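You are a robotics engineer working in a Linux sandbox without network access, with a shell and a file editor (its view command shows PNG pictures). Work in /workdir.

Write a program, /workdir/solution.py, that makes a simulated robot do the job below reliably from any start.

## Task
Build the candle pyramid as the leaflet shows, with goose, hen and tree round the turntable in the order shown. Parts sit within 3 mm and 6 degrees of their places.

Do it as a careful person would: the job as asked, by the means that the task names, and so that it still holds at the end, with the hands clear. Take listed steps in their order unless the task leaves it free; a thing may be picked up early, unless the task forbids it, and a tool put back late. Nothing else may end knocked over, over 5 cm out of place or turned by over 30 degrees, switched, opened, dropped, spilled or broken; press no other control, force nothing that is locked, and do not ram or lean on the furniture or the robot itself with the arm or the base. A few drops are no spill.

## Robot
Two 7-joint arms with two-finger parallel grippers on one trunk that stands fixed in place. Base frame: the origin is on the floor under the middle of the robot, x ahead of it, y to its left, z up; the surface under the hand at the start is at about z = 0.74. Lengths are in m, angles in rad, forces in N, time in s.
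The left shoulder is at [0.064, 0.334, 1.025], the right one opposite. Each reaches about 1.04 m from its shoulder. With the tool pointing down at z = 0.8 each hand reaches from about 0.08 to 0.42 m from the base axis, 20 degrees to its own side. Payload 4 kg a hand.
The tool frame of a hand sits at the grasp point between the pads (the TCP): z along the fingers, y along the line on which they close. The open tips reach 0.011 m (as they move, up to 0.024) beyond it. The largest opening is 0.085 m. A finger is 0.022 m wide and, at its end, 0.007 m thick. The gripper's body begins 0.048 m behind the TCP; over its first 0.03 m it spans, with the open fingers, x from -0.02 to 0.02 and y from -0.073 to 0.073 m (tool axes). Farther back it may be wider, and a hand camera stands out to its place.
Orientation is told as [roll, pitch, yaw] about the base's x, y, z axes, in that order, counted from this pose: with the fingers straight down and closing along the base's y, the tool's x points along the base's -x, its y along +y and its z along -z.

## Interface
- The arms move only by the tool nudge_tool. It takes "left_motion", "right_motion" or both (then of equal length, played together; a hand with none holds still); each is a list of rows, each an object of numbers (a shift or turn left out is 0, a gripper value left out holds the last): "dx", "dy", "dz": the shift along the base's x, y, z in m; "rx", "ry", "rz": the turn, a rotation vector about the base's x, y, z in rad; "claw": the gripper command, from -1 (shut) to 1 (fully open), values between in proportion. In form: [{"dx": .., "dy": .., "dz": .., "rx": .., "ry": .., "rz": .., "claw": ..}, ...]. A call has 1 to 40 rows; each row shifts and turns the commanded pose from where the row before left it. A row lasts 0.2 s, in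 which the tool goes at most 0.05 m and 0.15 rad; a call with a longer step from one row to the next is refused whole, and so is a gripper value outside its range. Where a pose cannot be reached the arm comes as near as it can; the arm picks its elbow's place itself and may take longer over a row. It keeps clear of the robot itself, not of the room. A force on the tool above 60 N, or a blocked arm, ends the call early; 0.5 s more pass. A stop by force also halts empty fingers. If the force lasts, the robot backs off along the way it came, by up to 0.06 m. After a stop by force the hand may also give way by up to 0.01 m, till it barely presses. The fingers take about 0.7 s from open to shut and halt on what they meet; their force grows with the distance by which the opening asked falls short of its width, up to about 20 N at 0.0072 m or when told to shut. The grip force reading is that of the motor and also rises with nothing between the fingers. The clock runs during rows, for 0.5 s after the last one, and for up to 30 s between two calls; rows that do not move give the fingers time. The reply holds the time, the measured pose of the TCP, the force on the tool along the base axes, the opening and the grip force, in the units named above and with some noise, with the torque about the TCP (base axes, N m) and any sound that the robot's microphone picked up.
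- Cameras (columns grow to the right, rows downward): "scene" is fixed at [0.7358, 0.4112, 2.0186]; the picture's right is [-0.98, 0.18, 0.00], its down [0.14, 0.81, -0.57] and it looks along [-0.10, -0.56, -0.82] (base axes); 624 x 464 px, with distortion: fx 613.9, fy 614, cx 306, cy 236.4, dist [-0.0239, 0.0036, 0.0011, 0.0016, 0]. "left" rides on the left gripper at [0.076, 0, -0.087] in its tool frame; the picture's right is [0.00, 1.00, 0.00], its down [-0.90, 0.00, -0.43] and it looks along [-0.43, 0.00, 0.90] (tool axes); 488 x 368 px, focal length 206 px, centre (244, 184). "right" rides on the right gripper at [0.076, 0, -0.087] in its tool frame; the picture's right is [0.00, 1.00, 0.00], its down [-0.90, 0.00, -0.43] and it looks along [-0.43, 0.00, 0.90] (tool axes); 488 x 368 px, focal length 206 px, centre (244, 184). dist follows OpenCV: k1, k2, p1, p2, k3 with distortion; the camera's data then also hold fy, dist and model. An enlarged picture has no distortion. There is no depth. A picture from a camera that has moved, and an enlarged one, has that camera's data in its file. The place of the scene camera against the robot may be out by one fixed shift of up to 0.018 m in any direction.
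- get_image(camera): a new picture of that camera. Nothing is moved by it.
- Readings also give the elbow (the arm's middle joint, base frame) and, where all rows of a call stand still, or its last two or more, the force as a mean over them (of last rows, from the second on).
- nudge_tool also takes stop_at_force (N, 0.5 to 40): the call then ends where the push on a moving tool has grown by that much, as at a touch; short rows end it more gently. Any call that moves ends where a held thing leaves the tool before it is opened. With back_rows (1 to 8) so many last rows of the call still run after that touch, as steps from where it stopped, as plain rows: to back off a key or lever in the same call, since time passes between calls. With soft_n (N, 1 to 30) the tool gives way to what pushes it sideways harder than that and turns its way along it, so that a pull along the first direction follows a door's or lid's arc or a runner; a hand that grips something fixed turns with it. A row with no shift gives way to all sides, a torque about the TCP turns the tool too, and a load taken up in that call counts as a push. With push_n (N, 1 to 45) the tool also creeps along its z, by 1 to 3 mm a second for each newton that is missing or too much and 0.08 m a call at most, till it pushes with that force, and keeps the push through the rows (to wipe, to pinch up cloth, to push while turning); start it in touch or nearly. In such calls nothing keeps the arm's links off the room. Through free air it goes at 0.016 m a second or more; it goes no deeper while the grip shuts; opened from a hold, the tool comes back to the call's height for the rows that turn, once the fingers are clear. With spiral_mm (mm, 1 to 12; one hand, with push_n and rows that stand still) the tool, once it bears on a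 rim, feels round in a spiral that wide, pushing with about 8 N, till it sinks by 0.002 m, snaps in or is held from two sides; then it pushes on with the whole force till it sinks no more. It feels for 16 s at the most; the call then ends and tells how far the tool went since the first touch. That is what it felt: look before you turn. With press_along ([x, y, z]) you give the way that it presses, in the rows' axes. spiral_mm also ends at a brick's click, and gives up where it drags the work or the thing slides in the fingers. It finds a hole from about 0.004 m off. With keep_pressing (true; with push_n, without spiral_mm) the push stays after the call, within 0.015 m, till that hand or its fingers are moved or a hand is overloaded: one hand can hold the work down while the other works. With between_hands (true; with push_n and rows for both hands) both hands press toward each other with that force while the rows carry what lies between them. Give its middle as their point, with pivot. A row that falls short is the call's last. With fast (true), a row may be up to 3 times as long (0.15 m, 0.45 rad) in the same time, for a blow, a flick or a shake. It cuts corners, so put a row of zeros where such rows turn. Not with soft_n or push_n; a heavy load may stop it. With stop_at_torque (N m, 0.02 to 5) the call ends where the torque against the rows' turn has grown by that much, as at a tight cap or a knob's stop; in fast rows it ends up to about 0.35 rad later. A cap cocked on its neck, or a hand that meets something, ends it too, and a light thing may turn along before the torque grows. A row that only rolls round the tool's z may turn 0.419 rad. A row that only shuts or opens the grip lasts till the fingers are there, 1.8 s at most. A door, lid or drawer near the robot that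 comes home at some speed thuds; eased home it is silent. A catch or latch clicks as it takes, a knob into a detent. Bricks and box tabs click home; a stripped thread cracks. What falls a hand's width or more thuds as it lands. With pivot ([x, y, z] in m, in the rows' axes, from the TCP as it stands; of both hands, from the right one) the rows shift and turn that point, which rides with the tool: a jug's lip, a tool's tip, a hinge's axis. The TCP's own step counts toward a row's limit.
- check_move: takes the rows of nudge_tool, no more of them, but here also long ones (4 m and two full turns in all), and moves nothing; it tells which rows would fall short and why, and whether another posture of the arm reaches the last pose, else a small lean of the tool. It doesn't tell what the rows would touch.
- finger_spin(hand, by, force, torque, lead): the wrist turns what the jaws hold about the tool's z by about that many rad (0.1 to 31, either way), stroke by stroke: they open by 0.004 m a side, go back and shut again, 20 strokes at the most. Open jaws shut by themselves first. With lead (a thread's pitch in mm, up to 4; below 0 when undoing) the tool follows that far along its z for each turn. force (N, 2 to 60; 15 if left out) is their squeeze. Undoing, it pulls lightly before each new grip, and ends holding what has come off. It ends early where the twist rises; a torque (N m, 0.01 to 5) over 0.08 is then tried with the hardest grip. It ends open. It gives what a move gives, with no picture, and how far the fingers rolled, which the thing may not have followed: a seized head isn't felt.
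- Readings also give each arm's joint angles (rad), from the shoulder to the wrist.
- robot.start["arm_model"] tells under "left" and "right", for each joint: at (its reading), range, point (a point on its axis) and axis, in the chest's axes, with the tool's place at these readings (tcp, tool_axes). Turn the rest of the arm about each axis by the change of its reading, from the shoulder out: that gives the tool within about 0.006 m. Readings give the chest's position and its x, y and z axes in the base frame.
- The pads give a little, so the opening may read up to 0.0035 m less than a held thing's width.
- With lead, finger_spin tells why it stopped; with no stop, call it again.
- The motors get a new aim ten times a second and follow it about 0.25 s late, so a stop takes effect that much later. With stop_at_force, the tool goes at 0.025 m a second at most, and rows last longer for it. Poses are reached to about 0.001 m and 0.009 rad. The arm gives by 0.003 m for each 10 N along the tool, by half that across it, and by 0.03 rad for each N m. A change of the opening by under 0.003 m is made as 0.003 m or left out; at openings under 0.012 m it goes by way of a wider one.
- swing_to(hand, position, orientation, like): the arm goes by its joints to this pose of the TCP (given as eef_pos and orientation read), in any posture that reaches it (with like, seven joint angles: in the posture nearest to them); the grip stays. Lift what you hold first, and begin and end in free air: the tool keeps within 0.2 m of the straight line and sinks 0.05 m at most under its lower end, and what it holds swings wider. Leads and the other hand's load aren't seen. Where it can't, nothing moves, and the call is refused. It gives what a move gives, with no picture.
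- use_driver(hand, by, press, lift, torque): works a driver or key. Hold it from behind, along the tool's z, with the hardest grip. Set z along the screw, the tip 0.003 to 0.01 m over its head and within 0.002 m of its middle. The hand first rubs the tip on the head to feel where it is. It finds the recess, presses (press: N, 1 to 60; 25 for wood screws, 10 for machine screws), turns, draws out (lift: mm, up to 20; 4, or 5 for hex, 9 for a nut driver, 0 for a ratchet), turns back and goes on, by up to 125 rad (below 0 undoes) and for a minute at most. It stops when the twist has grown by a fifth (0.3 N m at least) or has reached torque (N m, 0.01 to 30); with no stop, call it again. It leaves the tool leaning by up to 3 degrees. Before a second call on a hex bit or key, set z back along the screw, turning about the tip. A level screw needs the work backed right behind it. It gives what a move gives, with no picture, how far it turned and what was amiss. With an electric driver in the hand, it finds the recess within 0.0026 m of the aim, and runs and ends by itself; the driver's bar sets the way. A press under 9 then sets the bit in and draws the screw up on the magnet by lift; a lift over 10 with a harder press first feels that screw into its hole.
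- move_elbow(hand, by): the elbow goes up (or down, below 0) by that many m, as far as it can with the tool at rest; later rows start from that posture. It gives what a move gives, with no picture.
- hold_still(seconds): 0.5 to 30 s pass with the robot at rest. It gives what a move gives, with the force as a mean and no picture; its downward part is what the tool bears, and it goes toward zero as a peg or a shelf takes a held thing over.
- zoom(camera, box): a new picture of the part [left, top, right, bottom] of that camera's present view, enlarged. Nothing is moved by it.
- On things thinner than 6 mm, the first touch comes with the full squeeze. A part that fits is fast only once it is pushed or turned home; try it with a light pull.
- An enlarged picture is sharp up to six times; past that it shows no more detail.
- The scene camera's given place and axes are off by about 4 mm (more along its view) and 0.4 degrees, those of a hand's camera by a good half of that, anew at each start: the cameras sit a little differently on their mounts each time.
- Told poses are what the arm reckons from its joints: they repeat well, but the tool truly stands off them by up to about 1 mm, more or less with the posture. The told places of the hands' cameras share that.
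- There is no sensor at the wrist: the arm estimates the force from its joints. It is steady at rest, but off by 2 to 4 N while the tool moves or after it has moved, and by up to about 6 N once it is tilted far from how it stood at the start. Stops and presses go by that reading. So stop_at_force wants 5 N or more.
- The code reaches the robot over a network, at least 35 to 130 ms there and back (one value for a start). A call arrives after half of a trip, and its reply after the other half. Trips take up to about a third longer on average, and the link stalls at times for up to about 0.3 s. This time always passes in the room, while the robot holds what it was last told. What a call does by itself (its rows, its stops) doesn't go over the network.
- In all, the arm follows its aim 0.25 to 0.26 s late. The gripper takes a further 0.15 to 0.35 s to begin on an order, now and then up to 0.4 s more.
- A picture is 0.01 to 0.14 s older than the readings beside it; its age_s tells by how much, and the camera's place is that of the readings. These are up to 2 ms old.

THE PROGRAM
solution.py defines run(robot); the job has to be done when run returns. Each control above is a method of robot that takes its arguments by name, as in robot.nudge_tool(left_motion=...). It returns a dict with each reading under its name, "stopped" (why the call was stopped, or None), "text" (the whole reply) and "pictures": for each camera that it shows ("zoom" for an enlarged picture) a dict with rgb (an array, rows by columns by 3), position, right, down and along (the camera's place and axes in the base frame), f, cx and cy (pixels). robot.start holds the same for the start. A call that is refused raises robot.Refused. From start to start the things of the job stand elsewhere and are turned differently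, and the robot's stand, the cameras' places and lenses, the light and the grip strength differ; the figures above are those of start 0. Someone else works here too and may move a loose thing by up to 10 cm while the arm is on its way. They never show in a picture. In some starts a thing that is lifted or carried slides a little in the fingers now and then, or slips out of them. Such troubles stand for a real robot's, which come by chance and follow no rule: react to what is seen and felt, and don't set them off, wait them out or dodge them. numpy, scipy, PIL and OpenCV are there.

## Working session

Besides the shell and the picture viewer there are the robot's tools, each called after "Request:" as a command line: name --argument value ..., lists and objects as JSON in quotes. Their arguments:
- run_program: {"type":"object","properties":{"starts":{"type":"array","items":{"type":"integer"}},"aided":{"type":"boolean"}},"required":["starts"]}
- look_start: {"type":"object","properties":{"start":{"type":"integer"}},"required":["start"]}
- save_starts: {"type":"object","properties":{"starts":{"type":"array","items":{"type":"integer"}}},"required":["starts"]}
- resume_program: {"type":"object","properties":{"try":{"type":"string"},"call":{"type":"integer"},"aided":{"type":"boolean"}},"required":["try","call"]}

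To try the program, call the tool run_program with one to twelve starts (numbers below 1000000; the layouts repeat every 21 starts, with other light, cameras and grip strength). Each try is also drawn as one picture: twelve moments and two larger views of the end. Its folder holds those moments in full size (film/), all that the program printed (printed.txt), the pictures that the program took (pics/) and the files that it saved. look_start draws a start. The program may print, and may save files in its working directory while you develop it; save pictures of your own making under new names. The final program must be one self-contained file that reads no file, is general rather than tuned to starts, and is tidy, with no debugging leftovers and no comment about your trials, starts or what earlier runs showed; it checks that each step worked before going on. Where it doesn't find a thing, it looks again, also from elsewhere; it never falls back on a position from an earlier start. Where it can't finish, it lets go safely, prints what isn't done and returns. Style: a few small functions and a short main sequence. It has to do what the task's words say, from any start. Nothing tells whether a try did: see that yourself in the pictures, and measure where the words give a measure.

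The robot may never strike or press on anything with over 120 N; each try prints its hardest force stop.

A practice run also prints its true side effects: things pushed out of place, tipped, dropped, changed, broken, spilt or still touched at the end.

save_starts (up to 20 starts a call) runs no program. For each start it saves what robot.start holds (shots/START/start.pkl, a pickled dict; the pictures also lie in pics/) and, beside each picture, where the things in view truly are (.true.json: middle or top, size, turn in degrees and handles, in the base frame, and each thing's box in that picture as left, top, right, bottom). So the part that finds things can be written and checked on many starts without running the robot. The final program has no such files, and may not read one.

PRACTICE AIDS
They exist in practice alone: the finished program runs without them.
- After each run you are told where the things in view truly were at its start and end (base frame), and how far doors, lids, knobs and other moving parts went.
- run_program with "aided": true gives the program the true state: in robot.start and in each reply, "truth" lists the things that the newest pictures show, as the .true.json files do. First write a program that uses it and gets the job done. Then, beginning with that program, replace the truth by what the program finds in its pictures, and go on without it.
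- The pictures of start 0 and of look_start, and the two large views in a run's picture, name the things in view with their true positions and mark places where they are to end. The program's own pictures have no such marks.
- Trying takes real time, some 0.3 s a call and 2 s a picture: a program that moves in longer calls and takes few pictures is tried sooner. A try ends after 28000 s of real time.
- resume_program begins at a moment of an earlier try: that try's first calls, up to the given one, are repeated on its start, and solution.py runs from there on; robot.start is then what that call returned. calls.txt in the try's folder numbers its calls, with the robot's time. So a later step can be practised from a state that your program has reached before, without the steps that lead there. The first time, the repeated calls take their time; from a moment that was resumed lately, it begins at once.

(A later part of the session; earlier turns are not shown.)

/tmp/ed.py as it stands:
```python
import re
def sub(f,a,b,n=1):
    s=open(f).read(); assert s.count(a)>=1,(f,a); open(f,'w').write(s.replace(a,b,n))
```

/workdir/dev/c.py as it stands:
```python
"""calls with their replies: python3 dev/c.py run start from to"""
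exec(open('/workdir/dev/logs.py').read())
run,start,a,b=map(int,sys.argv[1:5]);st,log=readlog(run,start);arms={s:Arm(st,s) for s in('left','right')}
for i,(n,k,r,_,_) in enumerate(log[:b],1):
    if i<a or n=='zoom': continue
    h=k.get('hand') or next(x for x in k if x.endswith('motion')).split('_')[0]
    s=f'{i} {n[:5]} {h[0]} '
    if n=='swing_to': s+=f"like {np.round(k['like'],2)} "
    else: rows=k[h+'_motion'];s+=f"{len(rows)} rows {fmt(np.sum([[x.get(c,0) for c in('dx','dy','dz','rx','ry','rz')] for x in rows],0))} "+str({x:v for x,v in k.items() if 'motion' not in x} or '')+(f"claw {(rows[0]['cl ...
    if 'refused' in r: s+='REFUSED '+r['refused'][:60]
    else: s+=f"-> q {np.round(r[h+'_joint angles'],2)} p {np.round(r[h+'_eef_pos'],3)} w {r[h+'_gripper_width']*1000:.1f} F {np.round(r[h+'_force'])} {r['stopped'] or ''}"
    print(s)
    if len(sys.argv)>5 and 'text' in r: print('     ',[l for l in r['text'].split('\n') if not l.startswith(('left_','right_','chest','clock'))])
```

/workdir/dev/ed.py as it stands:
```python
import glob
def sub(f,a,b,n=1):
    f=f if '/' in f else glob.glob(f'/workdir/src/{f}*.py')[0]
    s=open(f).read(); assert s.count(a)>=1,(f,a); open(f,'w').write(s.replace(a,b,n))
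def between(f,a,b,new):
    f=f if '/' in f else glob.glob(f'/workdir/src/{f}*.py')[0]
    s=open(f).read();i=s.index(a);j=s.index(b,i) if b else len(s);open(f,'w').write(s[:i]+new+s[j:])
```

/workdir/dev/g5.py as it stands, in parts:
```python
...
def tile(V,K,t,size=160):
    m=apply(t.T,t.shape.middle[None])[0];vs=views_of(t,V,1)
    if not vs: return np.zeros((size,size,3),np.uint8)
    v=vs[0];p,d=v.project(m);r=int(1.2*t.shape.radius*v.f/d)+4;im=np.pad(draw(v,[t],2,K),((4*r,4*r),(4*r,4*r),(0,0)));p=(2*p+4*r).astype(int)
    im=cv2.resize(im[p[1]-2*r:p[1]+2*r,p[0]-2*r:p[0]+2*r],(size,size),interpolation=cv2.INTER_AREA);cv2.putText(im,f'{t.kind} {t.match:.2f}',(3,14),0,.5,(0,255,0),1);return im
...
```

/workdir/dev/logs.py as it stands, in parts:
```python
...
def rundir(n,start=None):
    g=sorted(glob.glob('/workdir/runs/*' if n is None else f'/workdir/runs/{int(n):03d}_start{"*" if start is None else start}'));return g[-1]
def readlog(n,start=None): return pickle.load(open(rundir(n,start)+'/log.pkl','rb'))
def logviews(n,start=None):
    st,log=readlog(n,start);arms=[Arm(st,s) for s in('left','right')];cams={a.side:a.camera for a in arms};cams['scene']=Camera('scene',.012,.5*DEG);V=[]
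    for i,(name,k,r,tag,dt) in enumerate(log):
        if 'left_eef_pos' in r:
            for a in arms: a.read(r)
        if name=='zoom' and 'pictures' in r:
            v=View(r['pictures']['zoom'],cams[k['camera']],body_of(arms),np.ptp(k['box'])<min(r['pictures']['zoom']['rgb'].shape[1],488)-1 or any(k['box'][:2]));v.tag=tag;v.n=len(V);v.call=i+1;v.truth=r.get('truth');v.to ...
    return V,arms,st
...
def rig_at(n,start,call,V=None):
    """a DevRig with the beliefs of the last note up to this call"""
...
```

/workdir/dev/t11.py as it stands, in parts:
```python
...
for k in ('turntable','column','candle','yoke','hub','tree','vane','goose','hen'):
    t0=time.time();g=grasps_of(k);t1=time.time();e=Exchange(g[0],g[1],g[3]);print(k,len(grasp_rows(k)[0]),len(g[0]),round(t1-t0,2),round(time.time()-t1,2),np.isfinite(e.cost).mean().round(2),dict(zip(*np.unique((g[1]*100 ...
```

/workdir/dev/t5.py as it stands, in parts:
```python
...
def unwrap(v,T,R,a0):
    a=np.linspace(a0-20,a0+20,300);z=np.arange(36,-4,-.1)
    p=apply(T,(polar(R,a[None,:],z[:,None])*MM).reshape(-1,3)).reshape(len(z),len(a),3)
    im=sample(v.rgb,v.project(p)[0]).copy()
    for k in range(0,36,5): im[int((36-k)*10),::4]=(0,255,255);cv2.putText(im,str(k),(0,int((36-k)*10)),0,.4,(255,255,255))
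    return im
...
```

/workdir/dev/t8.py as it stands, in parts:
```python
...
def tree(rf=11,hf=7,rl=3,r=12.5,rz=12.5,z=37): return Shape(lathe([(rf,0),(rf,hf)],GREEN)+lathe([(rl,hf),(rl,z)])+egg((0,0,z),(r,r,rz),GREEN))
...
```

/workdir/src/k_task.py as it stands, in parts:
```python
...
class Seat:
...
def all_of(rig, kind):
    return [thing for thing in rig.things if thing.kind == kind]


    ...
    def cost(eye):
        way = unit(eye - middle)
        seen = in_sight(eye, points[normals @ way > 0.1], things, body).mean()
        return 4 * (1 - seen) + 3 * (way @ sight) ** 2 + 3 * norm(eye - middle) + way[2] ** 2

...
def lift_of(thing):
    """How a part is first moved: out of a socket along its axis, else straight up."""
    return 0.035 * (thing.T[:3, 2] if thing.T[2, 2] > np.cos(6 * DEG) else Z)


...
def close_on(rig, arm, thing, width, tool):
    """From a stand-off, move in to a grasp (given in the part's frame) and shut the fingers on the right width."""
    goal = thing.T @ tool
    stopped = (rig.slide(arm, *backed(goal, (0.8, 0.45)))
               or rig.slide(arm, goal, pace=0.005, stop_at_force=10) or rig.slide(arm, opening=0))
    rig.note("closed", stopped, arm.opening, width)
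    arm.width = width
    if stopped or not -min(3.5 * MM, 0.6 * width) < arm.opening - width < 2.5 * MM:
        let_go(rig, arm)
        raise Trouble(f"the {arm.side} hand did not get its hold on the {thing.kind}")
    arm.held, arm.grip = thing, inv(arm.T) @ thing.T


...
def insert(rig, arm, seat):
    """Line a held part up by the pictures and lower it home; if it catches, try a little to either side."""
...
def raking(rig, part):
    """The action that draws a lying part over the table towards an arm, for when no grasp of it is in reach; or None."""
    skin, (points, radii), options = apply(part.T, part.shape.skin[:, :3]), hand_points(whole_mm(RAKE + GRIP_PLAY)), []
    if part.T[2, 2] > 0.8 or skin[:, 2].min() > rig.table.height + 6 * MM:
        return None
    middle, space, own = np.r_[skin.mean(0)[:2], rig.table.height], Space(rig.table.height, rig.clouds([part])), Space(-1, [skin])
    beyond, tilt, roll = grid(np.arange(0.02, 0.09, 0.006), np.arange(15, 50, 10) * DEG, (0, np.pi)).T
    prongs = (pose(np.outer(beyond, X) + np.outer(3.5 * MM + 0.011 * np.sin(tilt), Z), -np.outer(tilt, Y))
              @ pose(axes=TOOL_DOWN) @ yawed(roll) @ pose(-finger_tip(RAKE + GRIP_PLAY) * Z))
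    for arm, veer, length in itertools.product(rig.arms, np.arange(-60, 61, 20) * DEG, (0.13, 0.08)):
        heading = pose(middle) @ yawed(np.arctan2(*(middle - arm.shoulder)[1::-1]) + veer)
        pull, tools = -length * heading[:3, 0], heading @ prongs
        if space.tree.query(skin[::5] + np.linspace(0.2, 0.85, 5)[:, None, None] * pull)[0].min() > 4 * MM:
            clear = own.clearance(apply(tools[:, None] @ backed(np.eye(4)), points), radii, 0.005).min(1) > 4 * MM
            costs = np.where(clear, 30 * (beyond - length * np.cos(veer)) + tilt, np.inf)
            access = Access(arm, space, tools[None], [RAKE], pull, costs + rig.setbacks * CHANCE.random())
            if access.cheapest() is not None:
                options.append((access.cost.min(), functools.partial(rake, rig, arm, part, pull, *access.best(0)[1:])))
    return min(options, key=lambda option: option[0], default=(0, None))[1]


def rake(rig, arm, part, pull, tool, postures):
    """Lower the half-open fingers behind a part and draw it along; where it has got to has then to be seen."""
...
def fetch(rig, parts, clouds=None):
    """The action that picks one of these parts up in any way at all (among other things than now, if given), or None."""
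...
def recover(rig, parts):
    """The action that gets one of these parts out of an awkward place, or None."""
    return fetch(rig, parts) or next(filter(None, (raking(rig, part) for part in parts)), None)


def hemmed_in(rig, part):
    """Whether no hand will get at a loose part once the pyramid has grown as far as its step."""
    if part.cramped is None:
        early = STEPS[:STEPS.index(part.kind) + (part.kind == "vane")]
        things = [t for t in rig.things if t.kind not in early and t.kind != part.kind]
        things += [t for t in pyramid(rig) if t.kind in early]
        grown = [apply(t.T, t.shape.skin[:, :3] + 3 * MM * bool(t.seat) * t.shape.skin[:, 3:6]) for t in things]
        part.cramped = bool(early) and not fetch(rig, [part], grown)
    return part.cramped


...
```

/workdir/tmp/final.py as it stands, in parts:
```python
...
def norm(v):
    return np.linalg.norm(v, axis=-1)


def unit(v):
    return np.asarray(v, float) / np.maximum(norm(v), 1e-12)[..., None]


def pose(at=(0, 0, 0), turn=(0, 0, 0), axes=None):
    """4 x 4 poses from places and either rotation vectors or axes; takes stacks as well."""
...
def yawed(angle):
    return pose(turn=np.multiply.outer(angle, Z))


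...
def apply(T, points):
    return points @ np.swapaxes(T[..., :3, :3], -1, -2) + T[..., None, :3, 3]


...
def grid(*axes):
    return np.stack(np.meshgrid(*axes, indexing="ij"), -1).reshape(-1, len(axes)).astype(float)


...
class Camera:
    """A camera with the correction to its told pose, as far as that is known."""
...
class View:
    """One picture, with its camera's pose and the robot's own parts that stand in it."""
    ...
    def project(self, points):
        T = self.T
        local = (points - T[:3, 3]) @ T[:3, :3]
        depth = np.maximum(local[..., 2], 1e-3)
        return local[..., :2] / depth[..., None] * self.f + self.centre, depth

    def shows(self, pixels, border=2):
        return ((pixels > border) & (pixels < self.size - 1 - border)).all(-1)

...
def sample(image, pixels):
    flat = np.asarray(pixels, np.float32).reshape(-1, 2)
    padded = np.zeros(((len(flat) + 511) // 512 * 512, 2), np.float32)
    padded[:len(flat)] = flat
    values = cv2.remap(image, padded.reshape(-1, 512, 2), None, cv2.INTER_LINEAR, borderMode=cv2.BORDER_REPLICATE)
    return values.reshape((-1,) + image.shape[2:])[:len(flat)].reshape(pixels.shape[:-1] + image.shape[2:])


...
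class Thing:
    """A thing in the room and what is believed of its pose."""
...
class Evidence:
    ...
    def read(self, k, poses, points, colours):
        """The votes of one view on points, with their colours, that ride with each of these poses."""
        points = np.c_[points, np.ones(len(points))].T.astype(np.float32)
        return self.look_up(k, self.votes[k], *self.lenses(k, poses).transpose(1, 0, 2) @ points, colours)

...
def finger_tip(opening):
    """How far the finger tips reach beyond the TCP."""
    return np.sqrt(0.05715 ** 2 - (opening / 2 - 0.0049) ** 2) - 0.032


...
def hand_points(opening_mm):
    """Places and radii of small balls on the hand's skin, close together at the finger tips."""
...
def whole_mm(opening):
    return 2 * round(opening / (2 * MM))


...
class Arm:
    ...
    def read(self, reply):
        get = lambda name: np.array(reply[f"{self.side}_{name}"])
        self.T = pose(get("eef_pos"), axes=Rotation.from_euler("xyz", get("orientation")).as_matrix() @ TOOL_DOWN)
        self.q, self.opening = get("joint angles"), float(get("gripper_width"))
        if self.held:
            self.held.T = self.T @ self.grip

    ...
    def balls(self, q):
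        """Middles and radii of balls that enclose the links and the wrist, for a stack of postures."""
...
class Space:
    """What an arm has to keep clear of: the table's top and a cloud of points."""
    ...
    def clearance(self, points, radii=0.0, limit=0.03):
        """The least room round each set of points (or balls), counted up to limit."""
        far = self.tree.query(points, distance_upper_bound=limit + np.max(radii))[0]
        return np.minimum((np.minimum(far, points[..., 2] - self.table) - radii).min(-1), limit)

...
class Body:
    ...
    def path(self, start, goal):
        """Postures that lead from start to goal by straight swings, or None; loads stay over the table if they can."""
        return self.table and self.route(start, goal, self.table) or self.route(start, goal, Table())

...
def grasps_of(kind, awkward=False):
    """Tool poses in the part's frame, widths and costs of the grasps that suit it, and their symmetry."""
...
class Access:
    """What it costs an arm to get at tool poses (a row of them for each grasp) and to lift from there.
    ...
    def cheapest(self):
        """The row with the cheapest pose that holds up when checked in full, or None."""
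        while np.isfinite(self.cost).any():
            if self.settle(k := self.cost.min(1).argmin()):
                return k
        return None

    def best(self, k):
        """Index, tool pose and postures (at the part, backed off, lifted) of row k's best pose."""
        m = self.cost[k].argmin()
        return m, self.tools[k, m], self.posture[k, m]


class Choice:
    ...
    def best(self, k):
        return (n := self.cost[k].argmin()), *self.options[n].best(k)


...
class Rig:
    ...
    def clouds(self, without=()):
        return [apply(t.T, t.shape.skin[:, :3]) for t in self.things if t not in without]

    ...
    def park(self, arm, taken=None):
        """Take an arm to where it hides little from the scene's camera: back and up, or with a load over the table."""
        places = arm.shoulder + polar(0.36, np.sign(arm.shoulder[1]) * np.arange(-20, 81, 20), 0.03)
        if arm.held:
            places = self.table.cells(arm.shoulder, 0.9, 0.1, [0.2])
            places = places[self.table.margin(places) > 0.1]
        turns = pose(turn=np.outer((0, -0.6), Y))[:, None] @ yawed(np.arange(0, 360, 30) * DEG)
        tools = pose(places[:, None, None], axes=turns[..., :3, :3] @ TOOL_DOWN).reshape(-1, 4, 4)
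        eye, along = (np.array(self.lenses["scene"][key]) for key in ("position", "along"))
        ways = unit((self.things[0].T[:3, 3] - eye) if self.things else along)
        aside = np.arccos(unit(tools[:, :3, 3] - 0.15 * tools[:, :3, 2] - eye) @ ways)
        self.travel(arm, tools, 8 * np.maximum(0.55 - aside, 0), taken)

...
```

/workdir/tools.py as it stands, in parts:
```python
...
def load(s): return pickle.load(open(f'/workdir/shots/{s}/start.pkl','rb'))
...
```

```bash
cd /workdir && export OPENBLAS_NUM_THREADS=1 && python3 dev/n.py 19 31 470 500 | grep -v "slot\|seat \|refused" | cut -c1-130; python3 dev/c.py 19 31 481 485 | cut -c1-60,100-260;  python3 dev/n.py 19 31 708 880 | grep -v "slot\|seat \|refused" | sed 's/np.float64//g' | sed -E 's/([0-9]\.[0-9]{4})[0-9]+/\1/g'| cut -c1-130
```

```text
473 locate hub(0.88) v234,235,236 0 [0.1 0.7 0.1 | -0.0 -0.1 -0.1]
473 measure hub(0.88) turntable(0.65) v234,235,236 [0.0 0.1 0.0 | -0.0 0.0 -0.0]
473 plan vane 0.4396 left [28] [0.0102] 0
480 locate vane(0.91) v237,238 0 [0.7 -0.7 -0.8 | 0.4 -0.1 0.1]
483 closed None 0.01 0.0102
485 trouble the vane slipped out of the left hand
495 doubted vane(0.88) (np.float64(0.5905511811023622), np.float64(0.36220472440944884)) vane(0.73) [0.3 1.4 -1.3 | 0.1 0.5 0.2]
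495 review v239,240,241,242,243,244,245 [vane]
481 nudge l 2 rows [22.0 -1.7 -22.2 | 0.4 -0.1 0.1] -> q [ 0] p [ 0.674 -0.23   0.82 ] w 19.6 F [-0.  1. -2.] 
482 nudge l 5 rows [17.6 -0.4 -17.4 | 0.0 0.0 0.0] {'stop_at71 -2.25 -0.82 -1.51] p [ 0.691 -0.23   0.801] w 19.6 F [-0.  2. -2.] 
483 nudge l 1 rows [0.0 0.0 0.0 | 0.0 0.0 0.0] claw 0 -> q [51] p [ 0.691 -0.23   0.802] w 10.0 F [ 0.  2. -2.] 
484 nudge l 11 rows [0.2 -2.2 35.0 | 3.2 0.3 0.0] {'stop_at_9 -2.27 -0.96 -1.38] p [ 0.692 -0.232  0.837] w 0.0 F [-0.  1. -2.] stopped in row 11 (left hand): the held thing left the tool; the commanded pose is now the me
485 nudge l 1 rows [0.0 0.0 0.0 | 0.0 0.0 0.0] claw 0 -> q [38] p [ 0.692 -0.232  0.837] w 0.0 F [-0.  1. -2.] 
708 locate hub(0.79) v329,330,331 0 [-0.1 0.2 0.1 | -1.1 0.5 -0.3]
708 locate vane(0.85) v329,330,331 0 [0.1 -0.4 -0.2 | 0.5 -0.8 -1.9]
708 measure vane(0.85) hub(0.80) v329,330,331 [0.0 -0.2 -0.1 | -0.1 0.0 0.1]
708 plan vane 104.4 any None [0.0102] 0
713 locate vane(0.73) v332,333 3 [0.5 0.4 -0.8 | 0.8 -0.1 -0.5]
716 closed None 0.01 0.0135
719 trouble the right hand did not get its hold on the vane
727 doubted tree(0.82) ((0.2794), (0.5441)) tree(0.38) [2.1 1.2 -0.8 | -1.9 0.1 -0.0]
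727 doubted vane(0.85) ((0.3096), (0.6294)) vane(0.23) [-0.8 0.3 -0.8 | -1.2 -0.5 0.2]
747 locate tree(0.84) v349,346,343,341,347 0 [0.7 0.9 -0.0 | -0.2 0.3 -0.5]
747 locate vane(0.84) v349,347,341,346,343 0 [-0.6 -0.5 0.6 | 0.2 -0.1 0.0]
747 review v339,340,341,342,343,344,345,346,347,348,349,350 []
747 plan vane 999 any None [0.0102] 0
747 trouble no way was found to bring a vane to its place
754 doubted tree(0.84) ((0.2903), (0.5161)) tree(0.39) [1.3 0.7 -0.4 | -1.3 0.2 -0.0]
754 doubted vane(0.84) ((0.2538), (0.6852)) vane(0.24) [-1.9 0.3 -1.1 | -1.3 -1.0 0.9]
774 locate tree(0.80) v366,362,360,358,364 0 [-0.2 -0.0 -0.9 | 0.2 0.3 -0.5]
774 locate vane(0.83) v366,364,358,363,360 0 [0.5 0.4 -0.3 | 0.1 -0.1 0.2]
774 review v356,357,358,359,360,361,362,363,364,365,366,367 [vane]
785 found vane(0.79) 0.1957
785 plan vane 104.2 any None [0.0102] 0
789 locate vane(0.88) v373,374 0 [0.3 -1.5 -1.7 | 0.9 -0.3 -0.0]
792 closed None 0.01 0.0135
795 trouble the right hand did not get its hold on the vane
802 doubted vane(0.88) ((0.3103), (0.4827)) vane(0.68) [1.1 1.5 -1.7 | -0.5 1.4 1.5]
802 review v375,376,377,378,379 []
802 plan vane 105.5 any None [0.0102] 0
808 locate vane(0.77) v380,381 1 [0.7 3.2 0.1 | -2.9 1.6 2.5]
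811 closed None 0.01 0.0135
814 trouble the right hand did not get its hold on the vane
822 doubted vane(0.77) ((0.3188), (0.5072)) vane(0.63) [0.6 1.4 -1.7 | 0.8 -0.9 -0.2]
822 review v382,383,384,385,386 [vane]
836 found vane(0.81) 0.1491
836 plan vane 105.2 any None [0.0102] 0
840 locate vane(0.76) v392,393 1 [0.8 -0.0 -0.5 | 1.1 -0.0 -0.3]
843 closed None 0.0103 0.0135
844 plan vane 9.23 right [197 105 149] [0.0135 0.0078 0.0025] 0
851 locate vane(0.83) v394,395,396 1 [2.0 3.9 1.1 | -3.4 12.7 -27.3]
851 plan vane 9.099 right [197 130 146] [0.0135 0.0078 0.0025] 0
857 locate vane(0.82) v397,398,399 0 [0.2 -0.6 0.3 | 0.6 -0.0 -0.0]
860 closed None 0.0079 0.0078
863 plan vane 4.548 left [197 147] [0.0078 0.0025] 0
873 locate vane(0.84) v400,401,402 0 [0.5 0.1 -0.5 | -0.1 0.0 0.0]
876 closed None 0.0024 0.0025
879 plan vane 0.2386 right [197] [0.0025] 0
```

```bash
cd /workdir && export OPENBLAS_NUM_THREADS=1 && python3 - <<'EOF'
import cv2,numpy as np,glob,pickle
ims=[]
for s in range(20):
    st=pickle.load(open(f'shots/{s}/start.pkl','rb'));im=cv2.resize(st['pictures']['scene']['rgb'][...,::-1],(312,232),interpolation=cv2.INTER_AREA);cv2.putText(im,str(s),(3,16),0,.6,(0,255,0),2);ims.append(im)
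cv2.imwrite('tmp/v.png',np.vstack([np.hstack(ims[i:i+5]) for i in range(0,20,5)]))
EOF
sed -n 1,174p src/g_arm.py | grep -n "MAST\|def " | head -30
```

```text
8:MAST, MAST_RADIUS = np.array([-0.05, 0]), 0.1
13:def finger_tip(opening):
18:def link(start, end, radius, half_width):
24:def hand_shape(opening_mm):
40:def hand_points(opening_mm):
49:def whole_mm(opening):
61:    def __init__(self, start, side):
77:    def read(self, reply):
84:    def forward(self, q):
95:    def follow(self, q, T):
106:    def sweep(self, q, tools):
116:    def slack(self, q):
119:    def postures(self, T):
140:    def balls(self, q):
149:    def mount_room(self, middles, radii):
153:        return np.minimum(posts.min(1), (norm(middles[..., :2] - MAST) - radii - MAST_RADIUS).min(1))
155:    def hand(self, opening=None):
158:    def cloud(self, q=None):
166:def body_of(arms, q=None):
172:def zyz(R, way):
```

View /workdir/tmp/v.png

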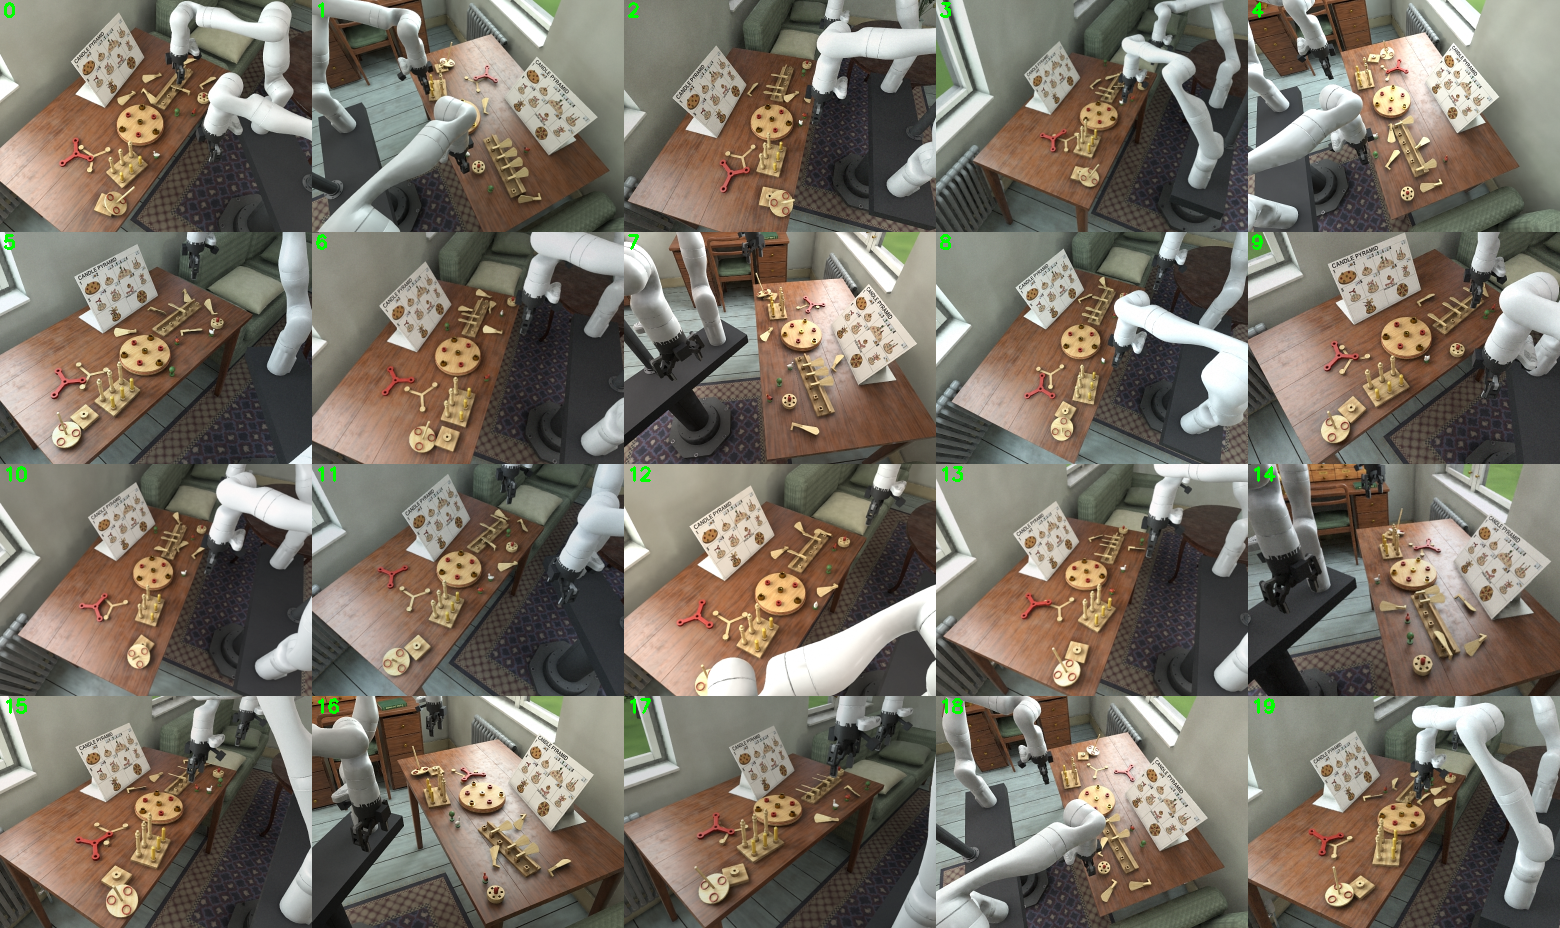

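```bash
cd /workdir && export OPENBLAS_NUM_THREADS=1 && cat > dev/h7.py <<'EOF'
exec(open('/workdir/dev/logs.py').read())
import os
ims=[]
for run,s in((19,31),(19,56)):
    V,arms,st=logviews(run,s)
    W=[View(st['pictures'][k],Camera(k,0,0)) for k in('scene','left','right')]+[v for v in V if not v.enlarged]
    for z in (.74,):
        xs,ys=np.arange(1.3,-1.3,-.005),np.arange(1.5,-1.7,-.005);P=grid(xs,ys,[z])
        for v in W:
            px,d=v.project(P);ok=(d>.1)&v.shows(px)&(P[:,0]<.3)&(P[:,1]<-.6);v.cover=ok.sum()
        for v in sorted(W,key=lambda v:-v.cover)[:2]+W[3:4]:
            px,d=v.project(P);im=(sample(v.rgb,px)*((d>.1)&v.shows(px))[:,None]).reshape(len(xs),len(ys),3).astype(np.uint8).copy()
            for x in np.arange(-1,1.1,.5):
                for y in np.arange(-1.5,1.6,.5): cv2.circle(im,(int((1.5-y)/.005),int((1.3-x)/.005)),3,(0,255,0) if x or y else (255,0,0),-1)
            cv2.circle(im,(int((1.5+.684)/.005),int((1.3-.123)/.005)),5,(255,255,0),-1);ims.append(cv2.resize(im,None,fx=.75,fy=.75))
cv2.imwrite('/workdir/tmp/v.png',np.vstack([np.hstack(ims[i:i+3]) for i in range(0,len(ims),3)])[...,::-1])
EOF
timeout 300 python3 dev/h7.py
```

```text
(no output)
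```

View /workdir/tmp/v.png

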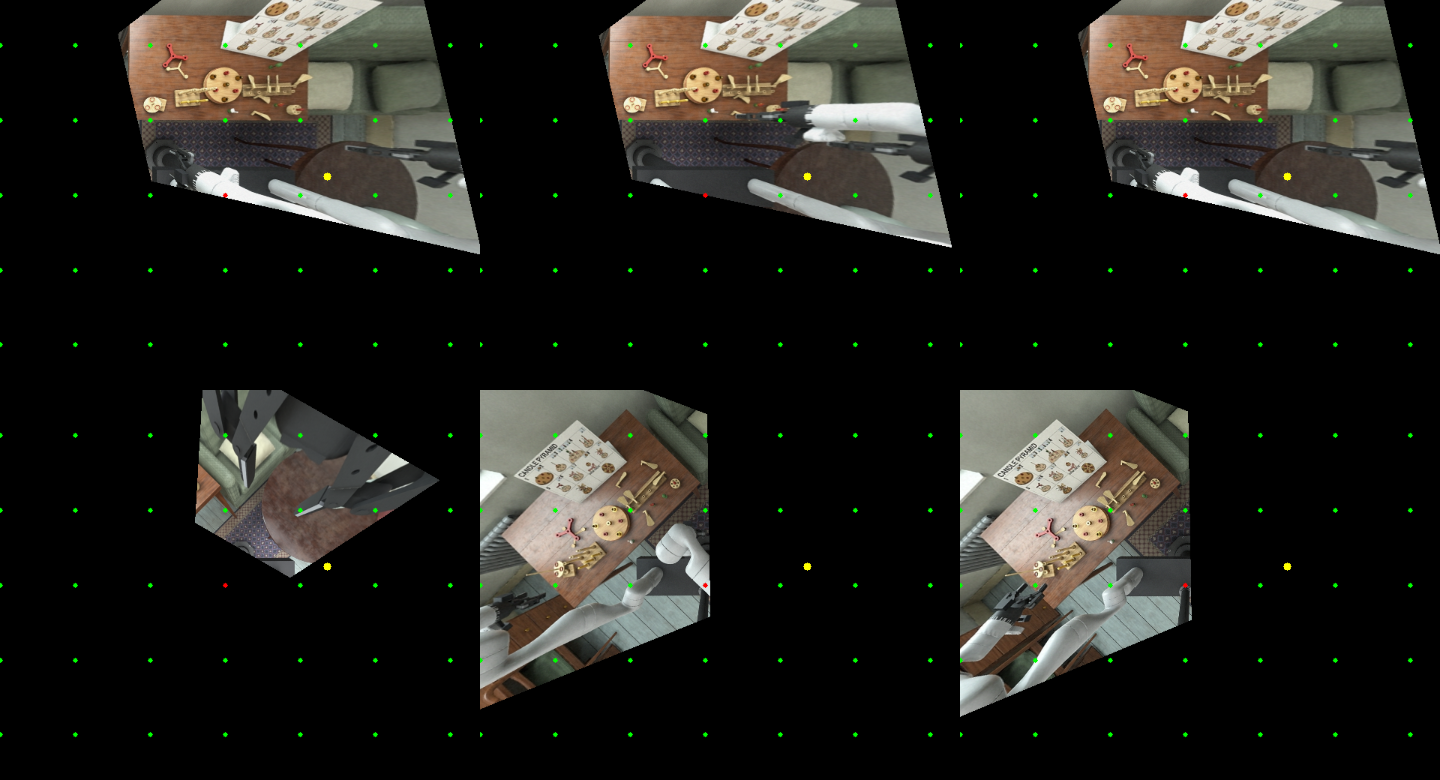

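```bash
cd /workdir && export OPENBLAS_NUM_THREADS=1 && cat > dev/h8.py <<'EOF'
exec(open('/workdir/dev/logs.py').read())
V,arms,st=logviews(19,31);v=View(st['pictures']['scene'],Camera('s',0,0));rig=rig_at(19,31,300)
im=cv2.imread('/workdir/runs/019_start31/film.png')[600:1000,51:589];cv2.imwrite('/workdir/tmp/v.png',cv2.resize(im[20:200,400:],None,fx=4,fy=4,interpolation=cv2.INTER_CUBIC))
ray=v.T[:3,:3]@np.r_[(np.array([618,112])-v.centre)/v.f,1];p=v.T[:3,3]+ray*(0.74-v.T[2,3])/ray[2];print(p,rig.table.sides)
def frame(sides,L):
    x=L[:3,0];s=sides[np.argmin(sides[:,:2]@x[:2])];x=np.r_[-s[:2],0];y=np.cross(Z,x);r=sides[np.argmin(sides[:,:2]@y[:2])]
    o=np.linalg.solve([s[:2],r[:2]],[-s[2],-r[2]]);return pose(np.r_[o,0],axes=np.array([x,y,Z]).T)
loc=apply(inv(frame(rig.table.sides,all_of(rig,'leaflet')[0].T)),p[None]);print(loc)
for s in range(19):
    W=dict(pickle.load(open(f'/workdir/tmp/world{s}.pkl','rb')));q=apply(frame(pickle.load(open(f'/workdir/tmp/sides{s}.pkl','rb')),W['leaflet']),loc)[0];print(s,q[:2].round(2),round(norm(q[:2]-[.064,-.334]),2),end='; ')
EOF
timeout 300 python3 dev/h8.py
```

```text
[-0.1256 -0.6356  0.74  ] [[-0.     -1.     -0.5436]
 [-1.      0.      0.4877]
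 [ 1.     -0.     -1.1977]
 [ 0.      1.     -0.6564]]
[[-0.6134 -0.092   0.74  ]]
0 [-0.42 -0.31] 0.48; 1 [-0.15 -0.55] 0.3; Traceback (most recent call last):
  File "/workdir/dev/h8.py", line 10, in <module>
    W=dict(pickle.load(open(f'/workdir/tmp/world{s}.pkl','rb')));q=apply(frame(pickle.load(open(f'/workdir/tmp/sides{s}.pkl','rb')),W['leaflet']),loc)[0];print(s,q[:2].round(2),round(norm(q[:2]-[.064,-.334]),2),end='; ')
                       ~~~~^^^^^^^^^^^^^^^^^^^^^^^^^^^^^^^^^^^
FileNotFoundError: [Errno 2] No such file or directory: '/workdir/tmp/world2.pkl'
```

View /workdir/tmp/v.png

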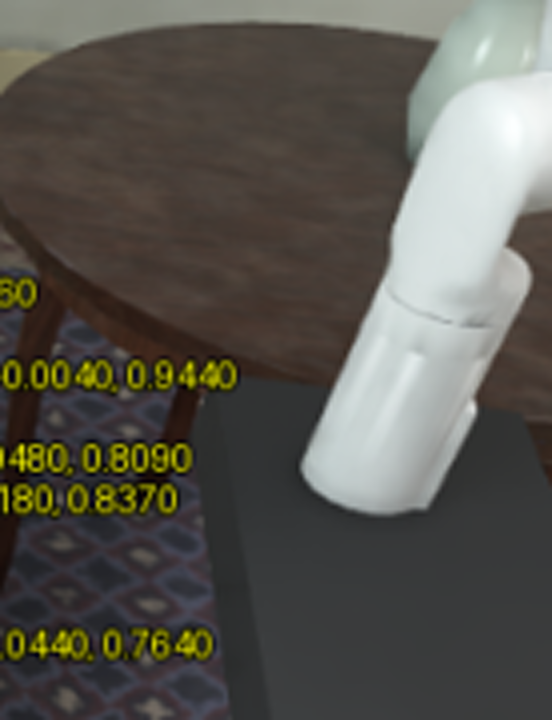

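```bash
cd /workdir && export OPENBLAS_NUM_THREADS=1 && sed -i 's/\[618,112\]/[603,72]/; s/for s in range(19):/for s in [s for s in range(19) if s!=2]:/' dev/h8.py && timeout 300 python3 dev/h8.py; cat > dev/h9.py <<'EOF'
exec(open('/workdir/dev/logs.py').read())
# lowest heights of the arms off the work table, in the table's frame, over all full runs
exec('def frame'+open('/workdir/dev/h8.py').read().split('def frame')[1].split('loc=')[0])
img=np.full((70,80),9.)
for d in sorted(glob.glob('/workdir/runs/01[6-9]_*')):
    run,s=int(d.split('/')[-1][:3]),int(d.split('start')[-1]);st,log=readlog(run,s);rig=rig_at(run,s,10**6);F=inv(frame(rig.table.sides,all_of(rig,'leaflet')[0].T))
    for a in rig.arms:
        Q=np.array([r[a.side+'_joint angles'] for n,k,r,_,_ in log if n=='swing_to' and k['hand']==a.side and 'clock' in r]);Q=np.unwrap(Q,axis=0)
        Q=np.linspace(Q[:-1],Q[1:],6).reshape(-1,7);m,r=a.balls(Q)[:2];m=apply(F,m[:,8:].reshape(-1,3));z=m[:,2]-np.tile(r[8:],len(Q))
        np.minimum.at(img,(np.clip((1.2-m[:,0])/.04,0,69).astype(int),np.clip((2-m[:,1])/.04,0,79).astype(int)),z)
    del log
for i in range(0,70,2): print(f'{1.2-i*.04:5.2f}',''.join(' ' if v>1.4 else '+' if v>1.2 else str(int((v-.7)*20)) if v>.7 else '#' for v in img[i:i+2].min(0)))
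print('      '+''.join(f'{2-j*.04:<10.1f}' for j in range(0,80,10)))
EOF
timeout 500 python3 dev/h9.py
```

```text
[-0.1339 -0.91    0.74  ] [[-0.     -1.     -0.5436]
 [-1.      0.      0.4877]
 [ 1.     -0.     -1.1977]
 [ 0.      1.     -0.6564]]
[[-0.6217 -0.3664  0.74  ]]
0 [-0.62 -0.5 ] 0.71; 1 [-0.16 -0.83] 0.54; 3 [-0.13 -0.87] 0.57; 4 [-0.13 -0.87] 0.57; 5 [-0.64 -0.5 ] 0.72; 6 [-0.17 -0.83] 0.55; 7 [ 0.48 -0.68] 0.54; 8 [-0.14 -0.87] 0.57; 9 [-0.66 -0.47] 0.74; 10 [-0.14 -0.92] 0.62; 11 [-0.63 -0.5 ] 0.72; 12 [-0.14 -0.93] 0.63; 13 [-0.14 -0.96] 0.66; 14 [ 0.46 -0.67] 0.53; 15 [-0.14 -0.87] 0.57; 16 [ 0.55 -0.65] 0.58; 17 [-0.14 -0.87] 0.57; 18 [-0.16 -0.83] 0.54;  1.20                                                                                 
 1.12                                                                                 
 1.04                                                                                 
 0.96                                                                                 
 0.88                                                                                 
 0.80                                                                                 
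 0.72                                                                                 
 0.64                                                3                                
 0.56                            +745665345659++987632445                             
 0.48                           82333333333444444463122216                            
 0.40                      +554223333332143433333333334237                            
 0.32                      9344232223332233323232233333246                            
 0.24                    654422322223333323322212222222322236                         
 0.16                   864322223333332223222221112222122122333                       
 0.08                 +4433322312322232222212222111121111311158                       
 0.00                5532323232222322122211111122221212233334565                      
-0.08                7434332233122222122111122122223331122334445                      
-0.16                96445233322222222222221122222233444444444556                     
-0.24                876562333333443223332222122223334445556655566                    
-0.32                 756753344554354224443333322567786775656666677                   
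-0.40                  76544555655876445564434467999+88887766676677                   
-0.48                   6446667788+++55+++++956669++++++88877677777                   
-0.56                   64677788++++++++++    +++++++++++++78777787                   
-0.64                   757779++++++++++            +++++++8777787                    
-0.72                    6688+++++++++               +++++8787888                     
-0.80                    8777+++++++                    +8878888                      
-0.88                     86797++++                      +99888                       
-0.96                        87889+                                                   
-1.04                          9 9+                                                   
-1.12                                                                                 
-1.20                                                                                 
-1.28                                                                                 
-1.36                                                                                 
-1.44                                                                                 
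-1.52                                                                                 
      2.0       1.6       1.2       0.8       0.4       0.0       -0.4      -0.8      
```

```bash
cd /workdir && export OPENBLAS_NUM_THREADS=1 && python3 - <<'EOF'
import sys;sys.path.insert(0,'dev')
from ed import *
sub('j_rig','np.arange(-20, 81, 20), 0.03)','np.arange(-20, 81, 20), 0.1)')
sub('k_task','-min(3.5 * MM, 0.6 * width)','-min(4.5 * MM, 0.6 * width)')
sub('k_task','''    """Whether no hand will get at a loose part once the pyramid has grown as far as its step."""''','''    """Whether no hand will get at a loose part, with reach to spare, once the pyramid has grown as far as its step."""''')
sub('k_task','''        grown = [apply(t.T, t.shape.skin[:, :3] + 3 * MM * bool(t.seat) * t.shape.skin[:, 3:6]) for t in things]
        part.cramped = bool(early) and not fetch(rig, [part], grown)
''','''        away = pose(0.012 * unit(part.T[:3, 3] * [1, 1, 0]))
        grown = [apply(away @ t.T, t.shape.skin[:, :3] + 5 * MM * bool(t.seat) * t.shape.skin[:, 3:6]) for t in things]
        part.cramped = bool(early) and not fetch(rig, [Thing(part.kind, away @ part.T)], grown)
''')
sub('k_task','''    if part.T[2, 2] > 0.8 or skin''','''    if part.T[2, 2] > 0.8 and part.kind != "yoke" or skin''')
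sub('k_task','np.arange(15, 50, 10) * DEG','np.arange(15, 60, 10) * DEG')
EOF
cat > dev/h6.py <<'EOF'
exec(open('/workdir/dev/logs.py').read())
rig=rig_at(19,53,295);y=all_of(rig,'yoke')[0];t0=time.time();a=raking(rig,y);print(a and (a.args[3],a.args[4][:3,2]),time.time()-t0)
for run,s in((19,53),(19,56),(19,31),(18,15),(18,16),(18,3),(16,44),(15,22),(15,26),(14,4)):
    N=pickle.load(open(rundir(run,s)+'/notes.pkl','rb'));c=[int(n['line'].split()[0]) for n in N if ' plan ' in n['line'] or 'EXP' in n['line']][0]
    try: rig=rig_at(run,s,c)
    except KeyError: continue
    rig.note=lambda *a:0;H=[t for t in rig.things if t.kind in STEPS and hemmed_in(rig,t)]
    print(s,[(t.kind,t.T[:2,3].round(2).tolist(),(a:=recover(rig,[t])) and a.func.__name__) for t in H])
EOF
timeout 580 python3 dev/h6.py
```

```text
None 2.3717305660247803
53 [('yoke', [1.0, -0.47], None)]
56 []
31 [('vane', [0.7, -0.13], 'pick')]
15 [('vane', [0.93, 0.06], 'pick'), ('vane', [0.98, 0.1], None)]
16 []
3 []
44 []
22 []
26 []
4 []
```

```bash
cd /workdir && export OPENBLAS_NUM_THREADS=1 && cat > dev/h6.py <<'EOF'
exec(open('/workdir/dev/logs.py').read())
for c in (100,295):
    rig=rig_at(19,53,c);y=all_of(rig,'yoke')[0];arm=rig.arms[1];L=all_of(rig,'leaflet')[0];print('in leaflet frame',(inv(L.T)@y.T)[:2,3],L.T[:2,3],np.arctan2(y.T[1,0],y.T[0,0])/DEG)
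    tools,widths,costs,turns=grasps_of('yoke',True)
    for name in ('x','leaflet','base','column','tripod','turntable'):
        a=Access(arm,Space(rig.table.height,rig.clouds([y]+all_of(rig,name))),y.T@turns@tools[:,None],widths,lift_of(y),costs[:,None]);n0=np.isfinite(a.cost).sum();ok=[]
        while (k:=a.cheapest()) is not None: ok.append((int(k),a.best(k)[1][2,2].round(2).item()));a.cost[k]=np.inf
        print(c,name,n0,ok)
EOF
timeout 580 python3 dev/h6.py; N=3 R=.25 python3 dev/w.py 19 53 100 0.95 -0.47 0 100 yoke
```

```text
in leaflet frame [0.1441 0.3908] [ 0.648  -0.6867] -4.37513512128306
100 x 3 []
100 leaflet 11 [(1, -0.5), (37, -0.5), (86, -0.71), (74, -0.71), (87, -0.71), (85, -0.5), (75, -0.71), (102, -0.5), (103, -0.71), (104, -0.71)]
100 base 3 []
100 column 3 []
100 tripod 3 []
100 turntable 3 []
in leaflet frame [0.1441 0.3908] [ 0.648  -0.6867] -4.37513512128306
295 x 2 []
295 leaflet 10 [(1, -0.5), (37, -0.5), (102, -0.5), (87, -0.71), (104, -0.71), (103, -0.71)]
295 base 2 []
295 column 3 []
295 tripod 2 []
295 turntable 2 []
yoke [ 1.001 -0.466  0.74 ] [ 0. -0.  1.]
```

View /workdir/tmp/v.png

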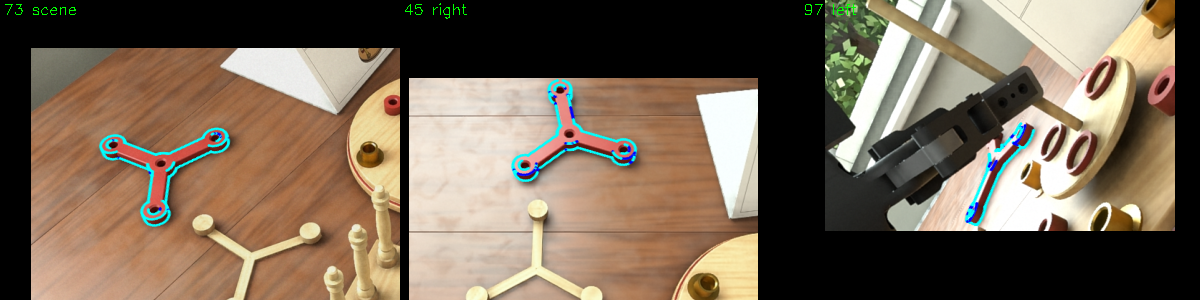

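```bash
cd /workdir && export OPENBLAS_NUM_THREADS=1 && python3 - <<'EOF'
import sys;sys.path.insert(0,'dev')
from ed import *
between('k_task','def raking(','def rake(','''def prongs():
    """Poses of a half-open hand whose tips skim the table near a pull's origin (it goes along -x), and their costs."""
    beyond, aside, tilt, roll = grid(np.arange(-0.04, 0.09, 0.006), np.arange(-3, 4) * 0.02,
                                     np.arange(15, 60, 10) * DEG, (0, np.pi)).T
    tips = pose(np.c_[beyond, aside, 3.5 * MM + 0.011 * np.sin(tilt)], -np.outer(tilt, Y))
    tools = tips @ pose(axes=TOOL_DOWN) @ yawed(roll) @ pose(-finger_tip(RAKE + GRIP_PLAY) * Z)
    return tools, 30 * abs(beyond - 0.02) + 100 * abs(aside) + tilt


def raking(rig, part):
    """The action that draws a lying part over the table towards an arm, for when no grasp of it is in reach; or None."""
    skin, opening, options = apply(part.T, part.shape.skin[:, :3]), RAKE + GRIP_PLAY, []
    if part.T[2, 2] > 0.8 and part.kind != "yoke" or skin[:, 2].min() > rig.table.height + 6 * MM:
        return None
    middle, space, own = np.r_[skin.mean(0)[:2], rig.table.height], Space(rig.table.height, rig.clouds([part])), Space(-1, [skin])
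    (poses, costs), (points, radii) = prongs(), hand_points(whole_mm(opening))
    tips = grid([0], np.array([-1, 1]) * (opening / 2 + 3.5 * MM), [finger_tip(opening) - 5 * MM])
    for arm, veer, length in itertools.product(rig.arms, np.arange(-60, 61, 20) * DEG, (0.13, 0.08)):
        heading = pose(middle) @ yawed(np.arctan2(*(middle - arm.shoulder)[1::-1]) + veer)
        pull, tools = -length * heading[:3, 0], heading @ poses
        if space.tree.query(skin[::5] + np.linspace(0.2, 0.85, 5)[:, None, None] * pull)[0].min() > 4 * MM:
            gaps = own.tree.query(apply(tools, tips) - np.array([0, 0.02, 0.03])[:, None, None, None] * heading[:3, 0])[0]
            hooks = (gaps[0].min(-1) > 0.011) & (gaps[1:].min((0, 2)) < 0.004)
            hooks[hooks] = own.clearance(apply(tools[hooks], points), radii, 0.005) > 4 * MM
            extra = rig.setbacks * CHANCE.random(len(costs)) - 30 * length * np.cos(veer)
            access = Access(arm, space, tools[None], [RAKE], pull, np.where(hooks, costs + extra, np.inf))
            if access.cheapest() is not None:
                options.append((access.cost.min(), functools.partial(rake, rig, arm, part, pull, *access.best(0)[1:])))
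    return min(options, key=lambda option: option[0], default=(0, None))[1]


''')
EOF
cat > dev/h6.py <<'EOF'
exec(open('/workdir/dev/logs.py').read())
ims=[]
for run,s,c,kind,n in((19,53,295,'yoke',0),(18,15,74,'vane',2),(18,16,90,'vane',3),(18,16,132,'vane',4),(18,3,155,'vane',3),(19,31,708,'vane',-1)):
    rig=rig_at(run,s,c);L=[t for t in all_of(rig,kind) if not t.seat];y=L[n];t0=time.time();a=raking(rig,y);print(s,y.T[:2,3],a and (a.args[3],a.args[4][:3,2],a.args[4][:3,3]),round(time.time()-t0))
    im=np.zeros((300,300,3),np.uint8);px=lambda P:np.clip(np.round((y.T[1::-1,3]-P[:,1::-1])*900+150),0,299).astype(int)
    def dots(P,col): q=px(P);im[q[:,1],q[:,0]]=col
    for cl in rig.clouds([y]): dots(cl,(90,90,90))
    dots(apply(y.T,y.shape.skin[:,:3]),(0,200,255))
    if a:
        P=apply(a.args[4],hand_points(46)[0]);P=P[P[:,2]<.765];dots(P,(0,255,0));dots(P+a.args[3],(255,0,0))
    ims.append(im)
cv2.imwrite('/workdir/tmp/v.png',np.vstack([np.hstack(ims[:3]),np.hstack(ims[3:])]))
EOF
timeout 580 python3 dev/h6.py
```

```text
53 [ 1.0011 -0.4658] None 2
15 [ 0.8702 -0.2006] (array([-0.0676, -0.0428, -0.    ]), array([ 0.4845,  0.307 , -0.8192]), array([ 0.9099, -0.1051,  0.7679])) 3
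16 [0.8685 0.3602] None 2
16 [0.7008 0.6628] (array([-0.0798, -0.0057, -0.    ]), array([ 0.2582,  0.0184, -0.9659]), array([0.7276, 0.6162, 0.7677])) 2
3 [ 0.8678 -0.1419] (array([-0.0788, -0.0137, -0.    ]), array([ 0.5651,  0.0983, -0.8192]), array([ 0.8976, -0.1843,  0.768 ])) 3
31 [ 0.7047 -0.1271] None 0
```

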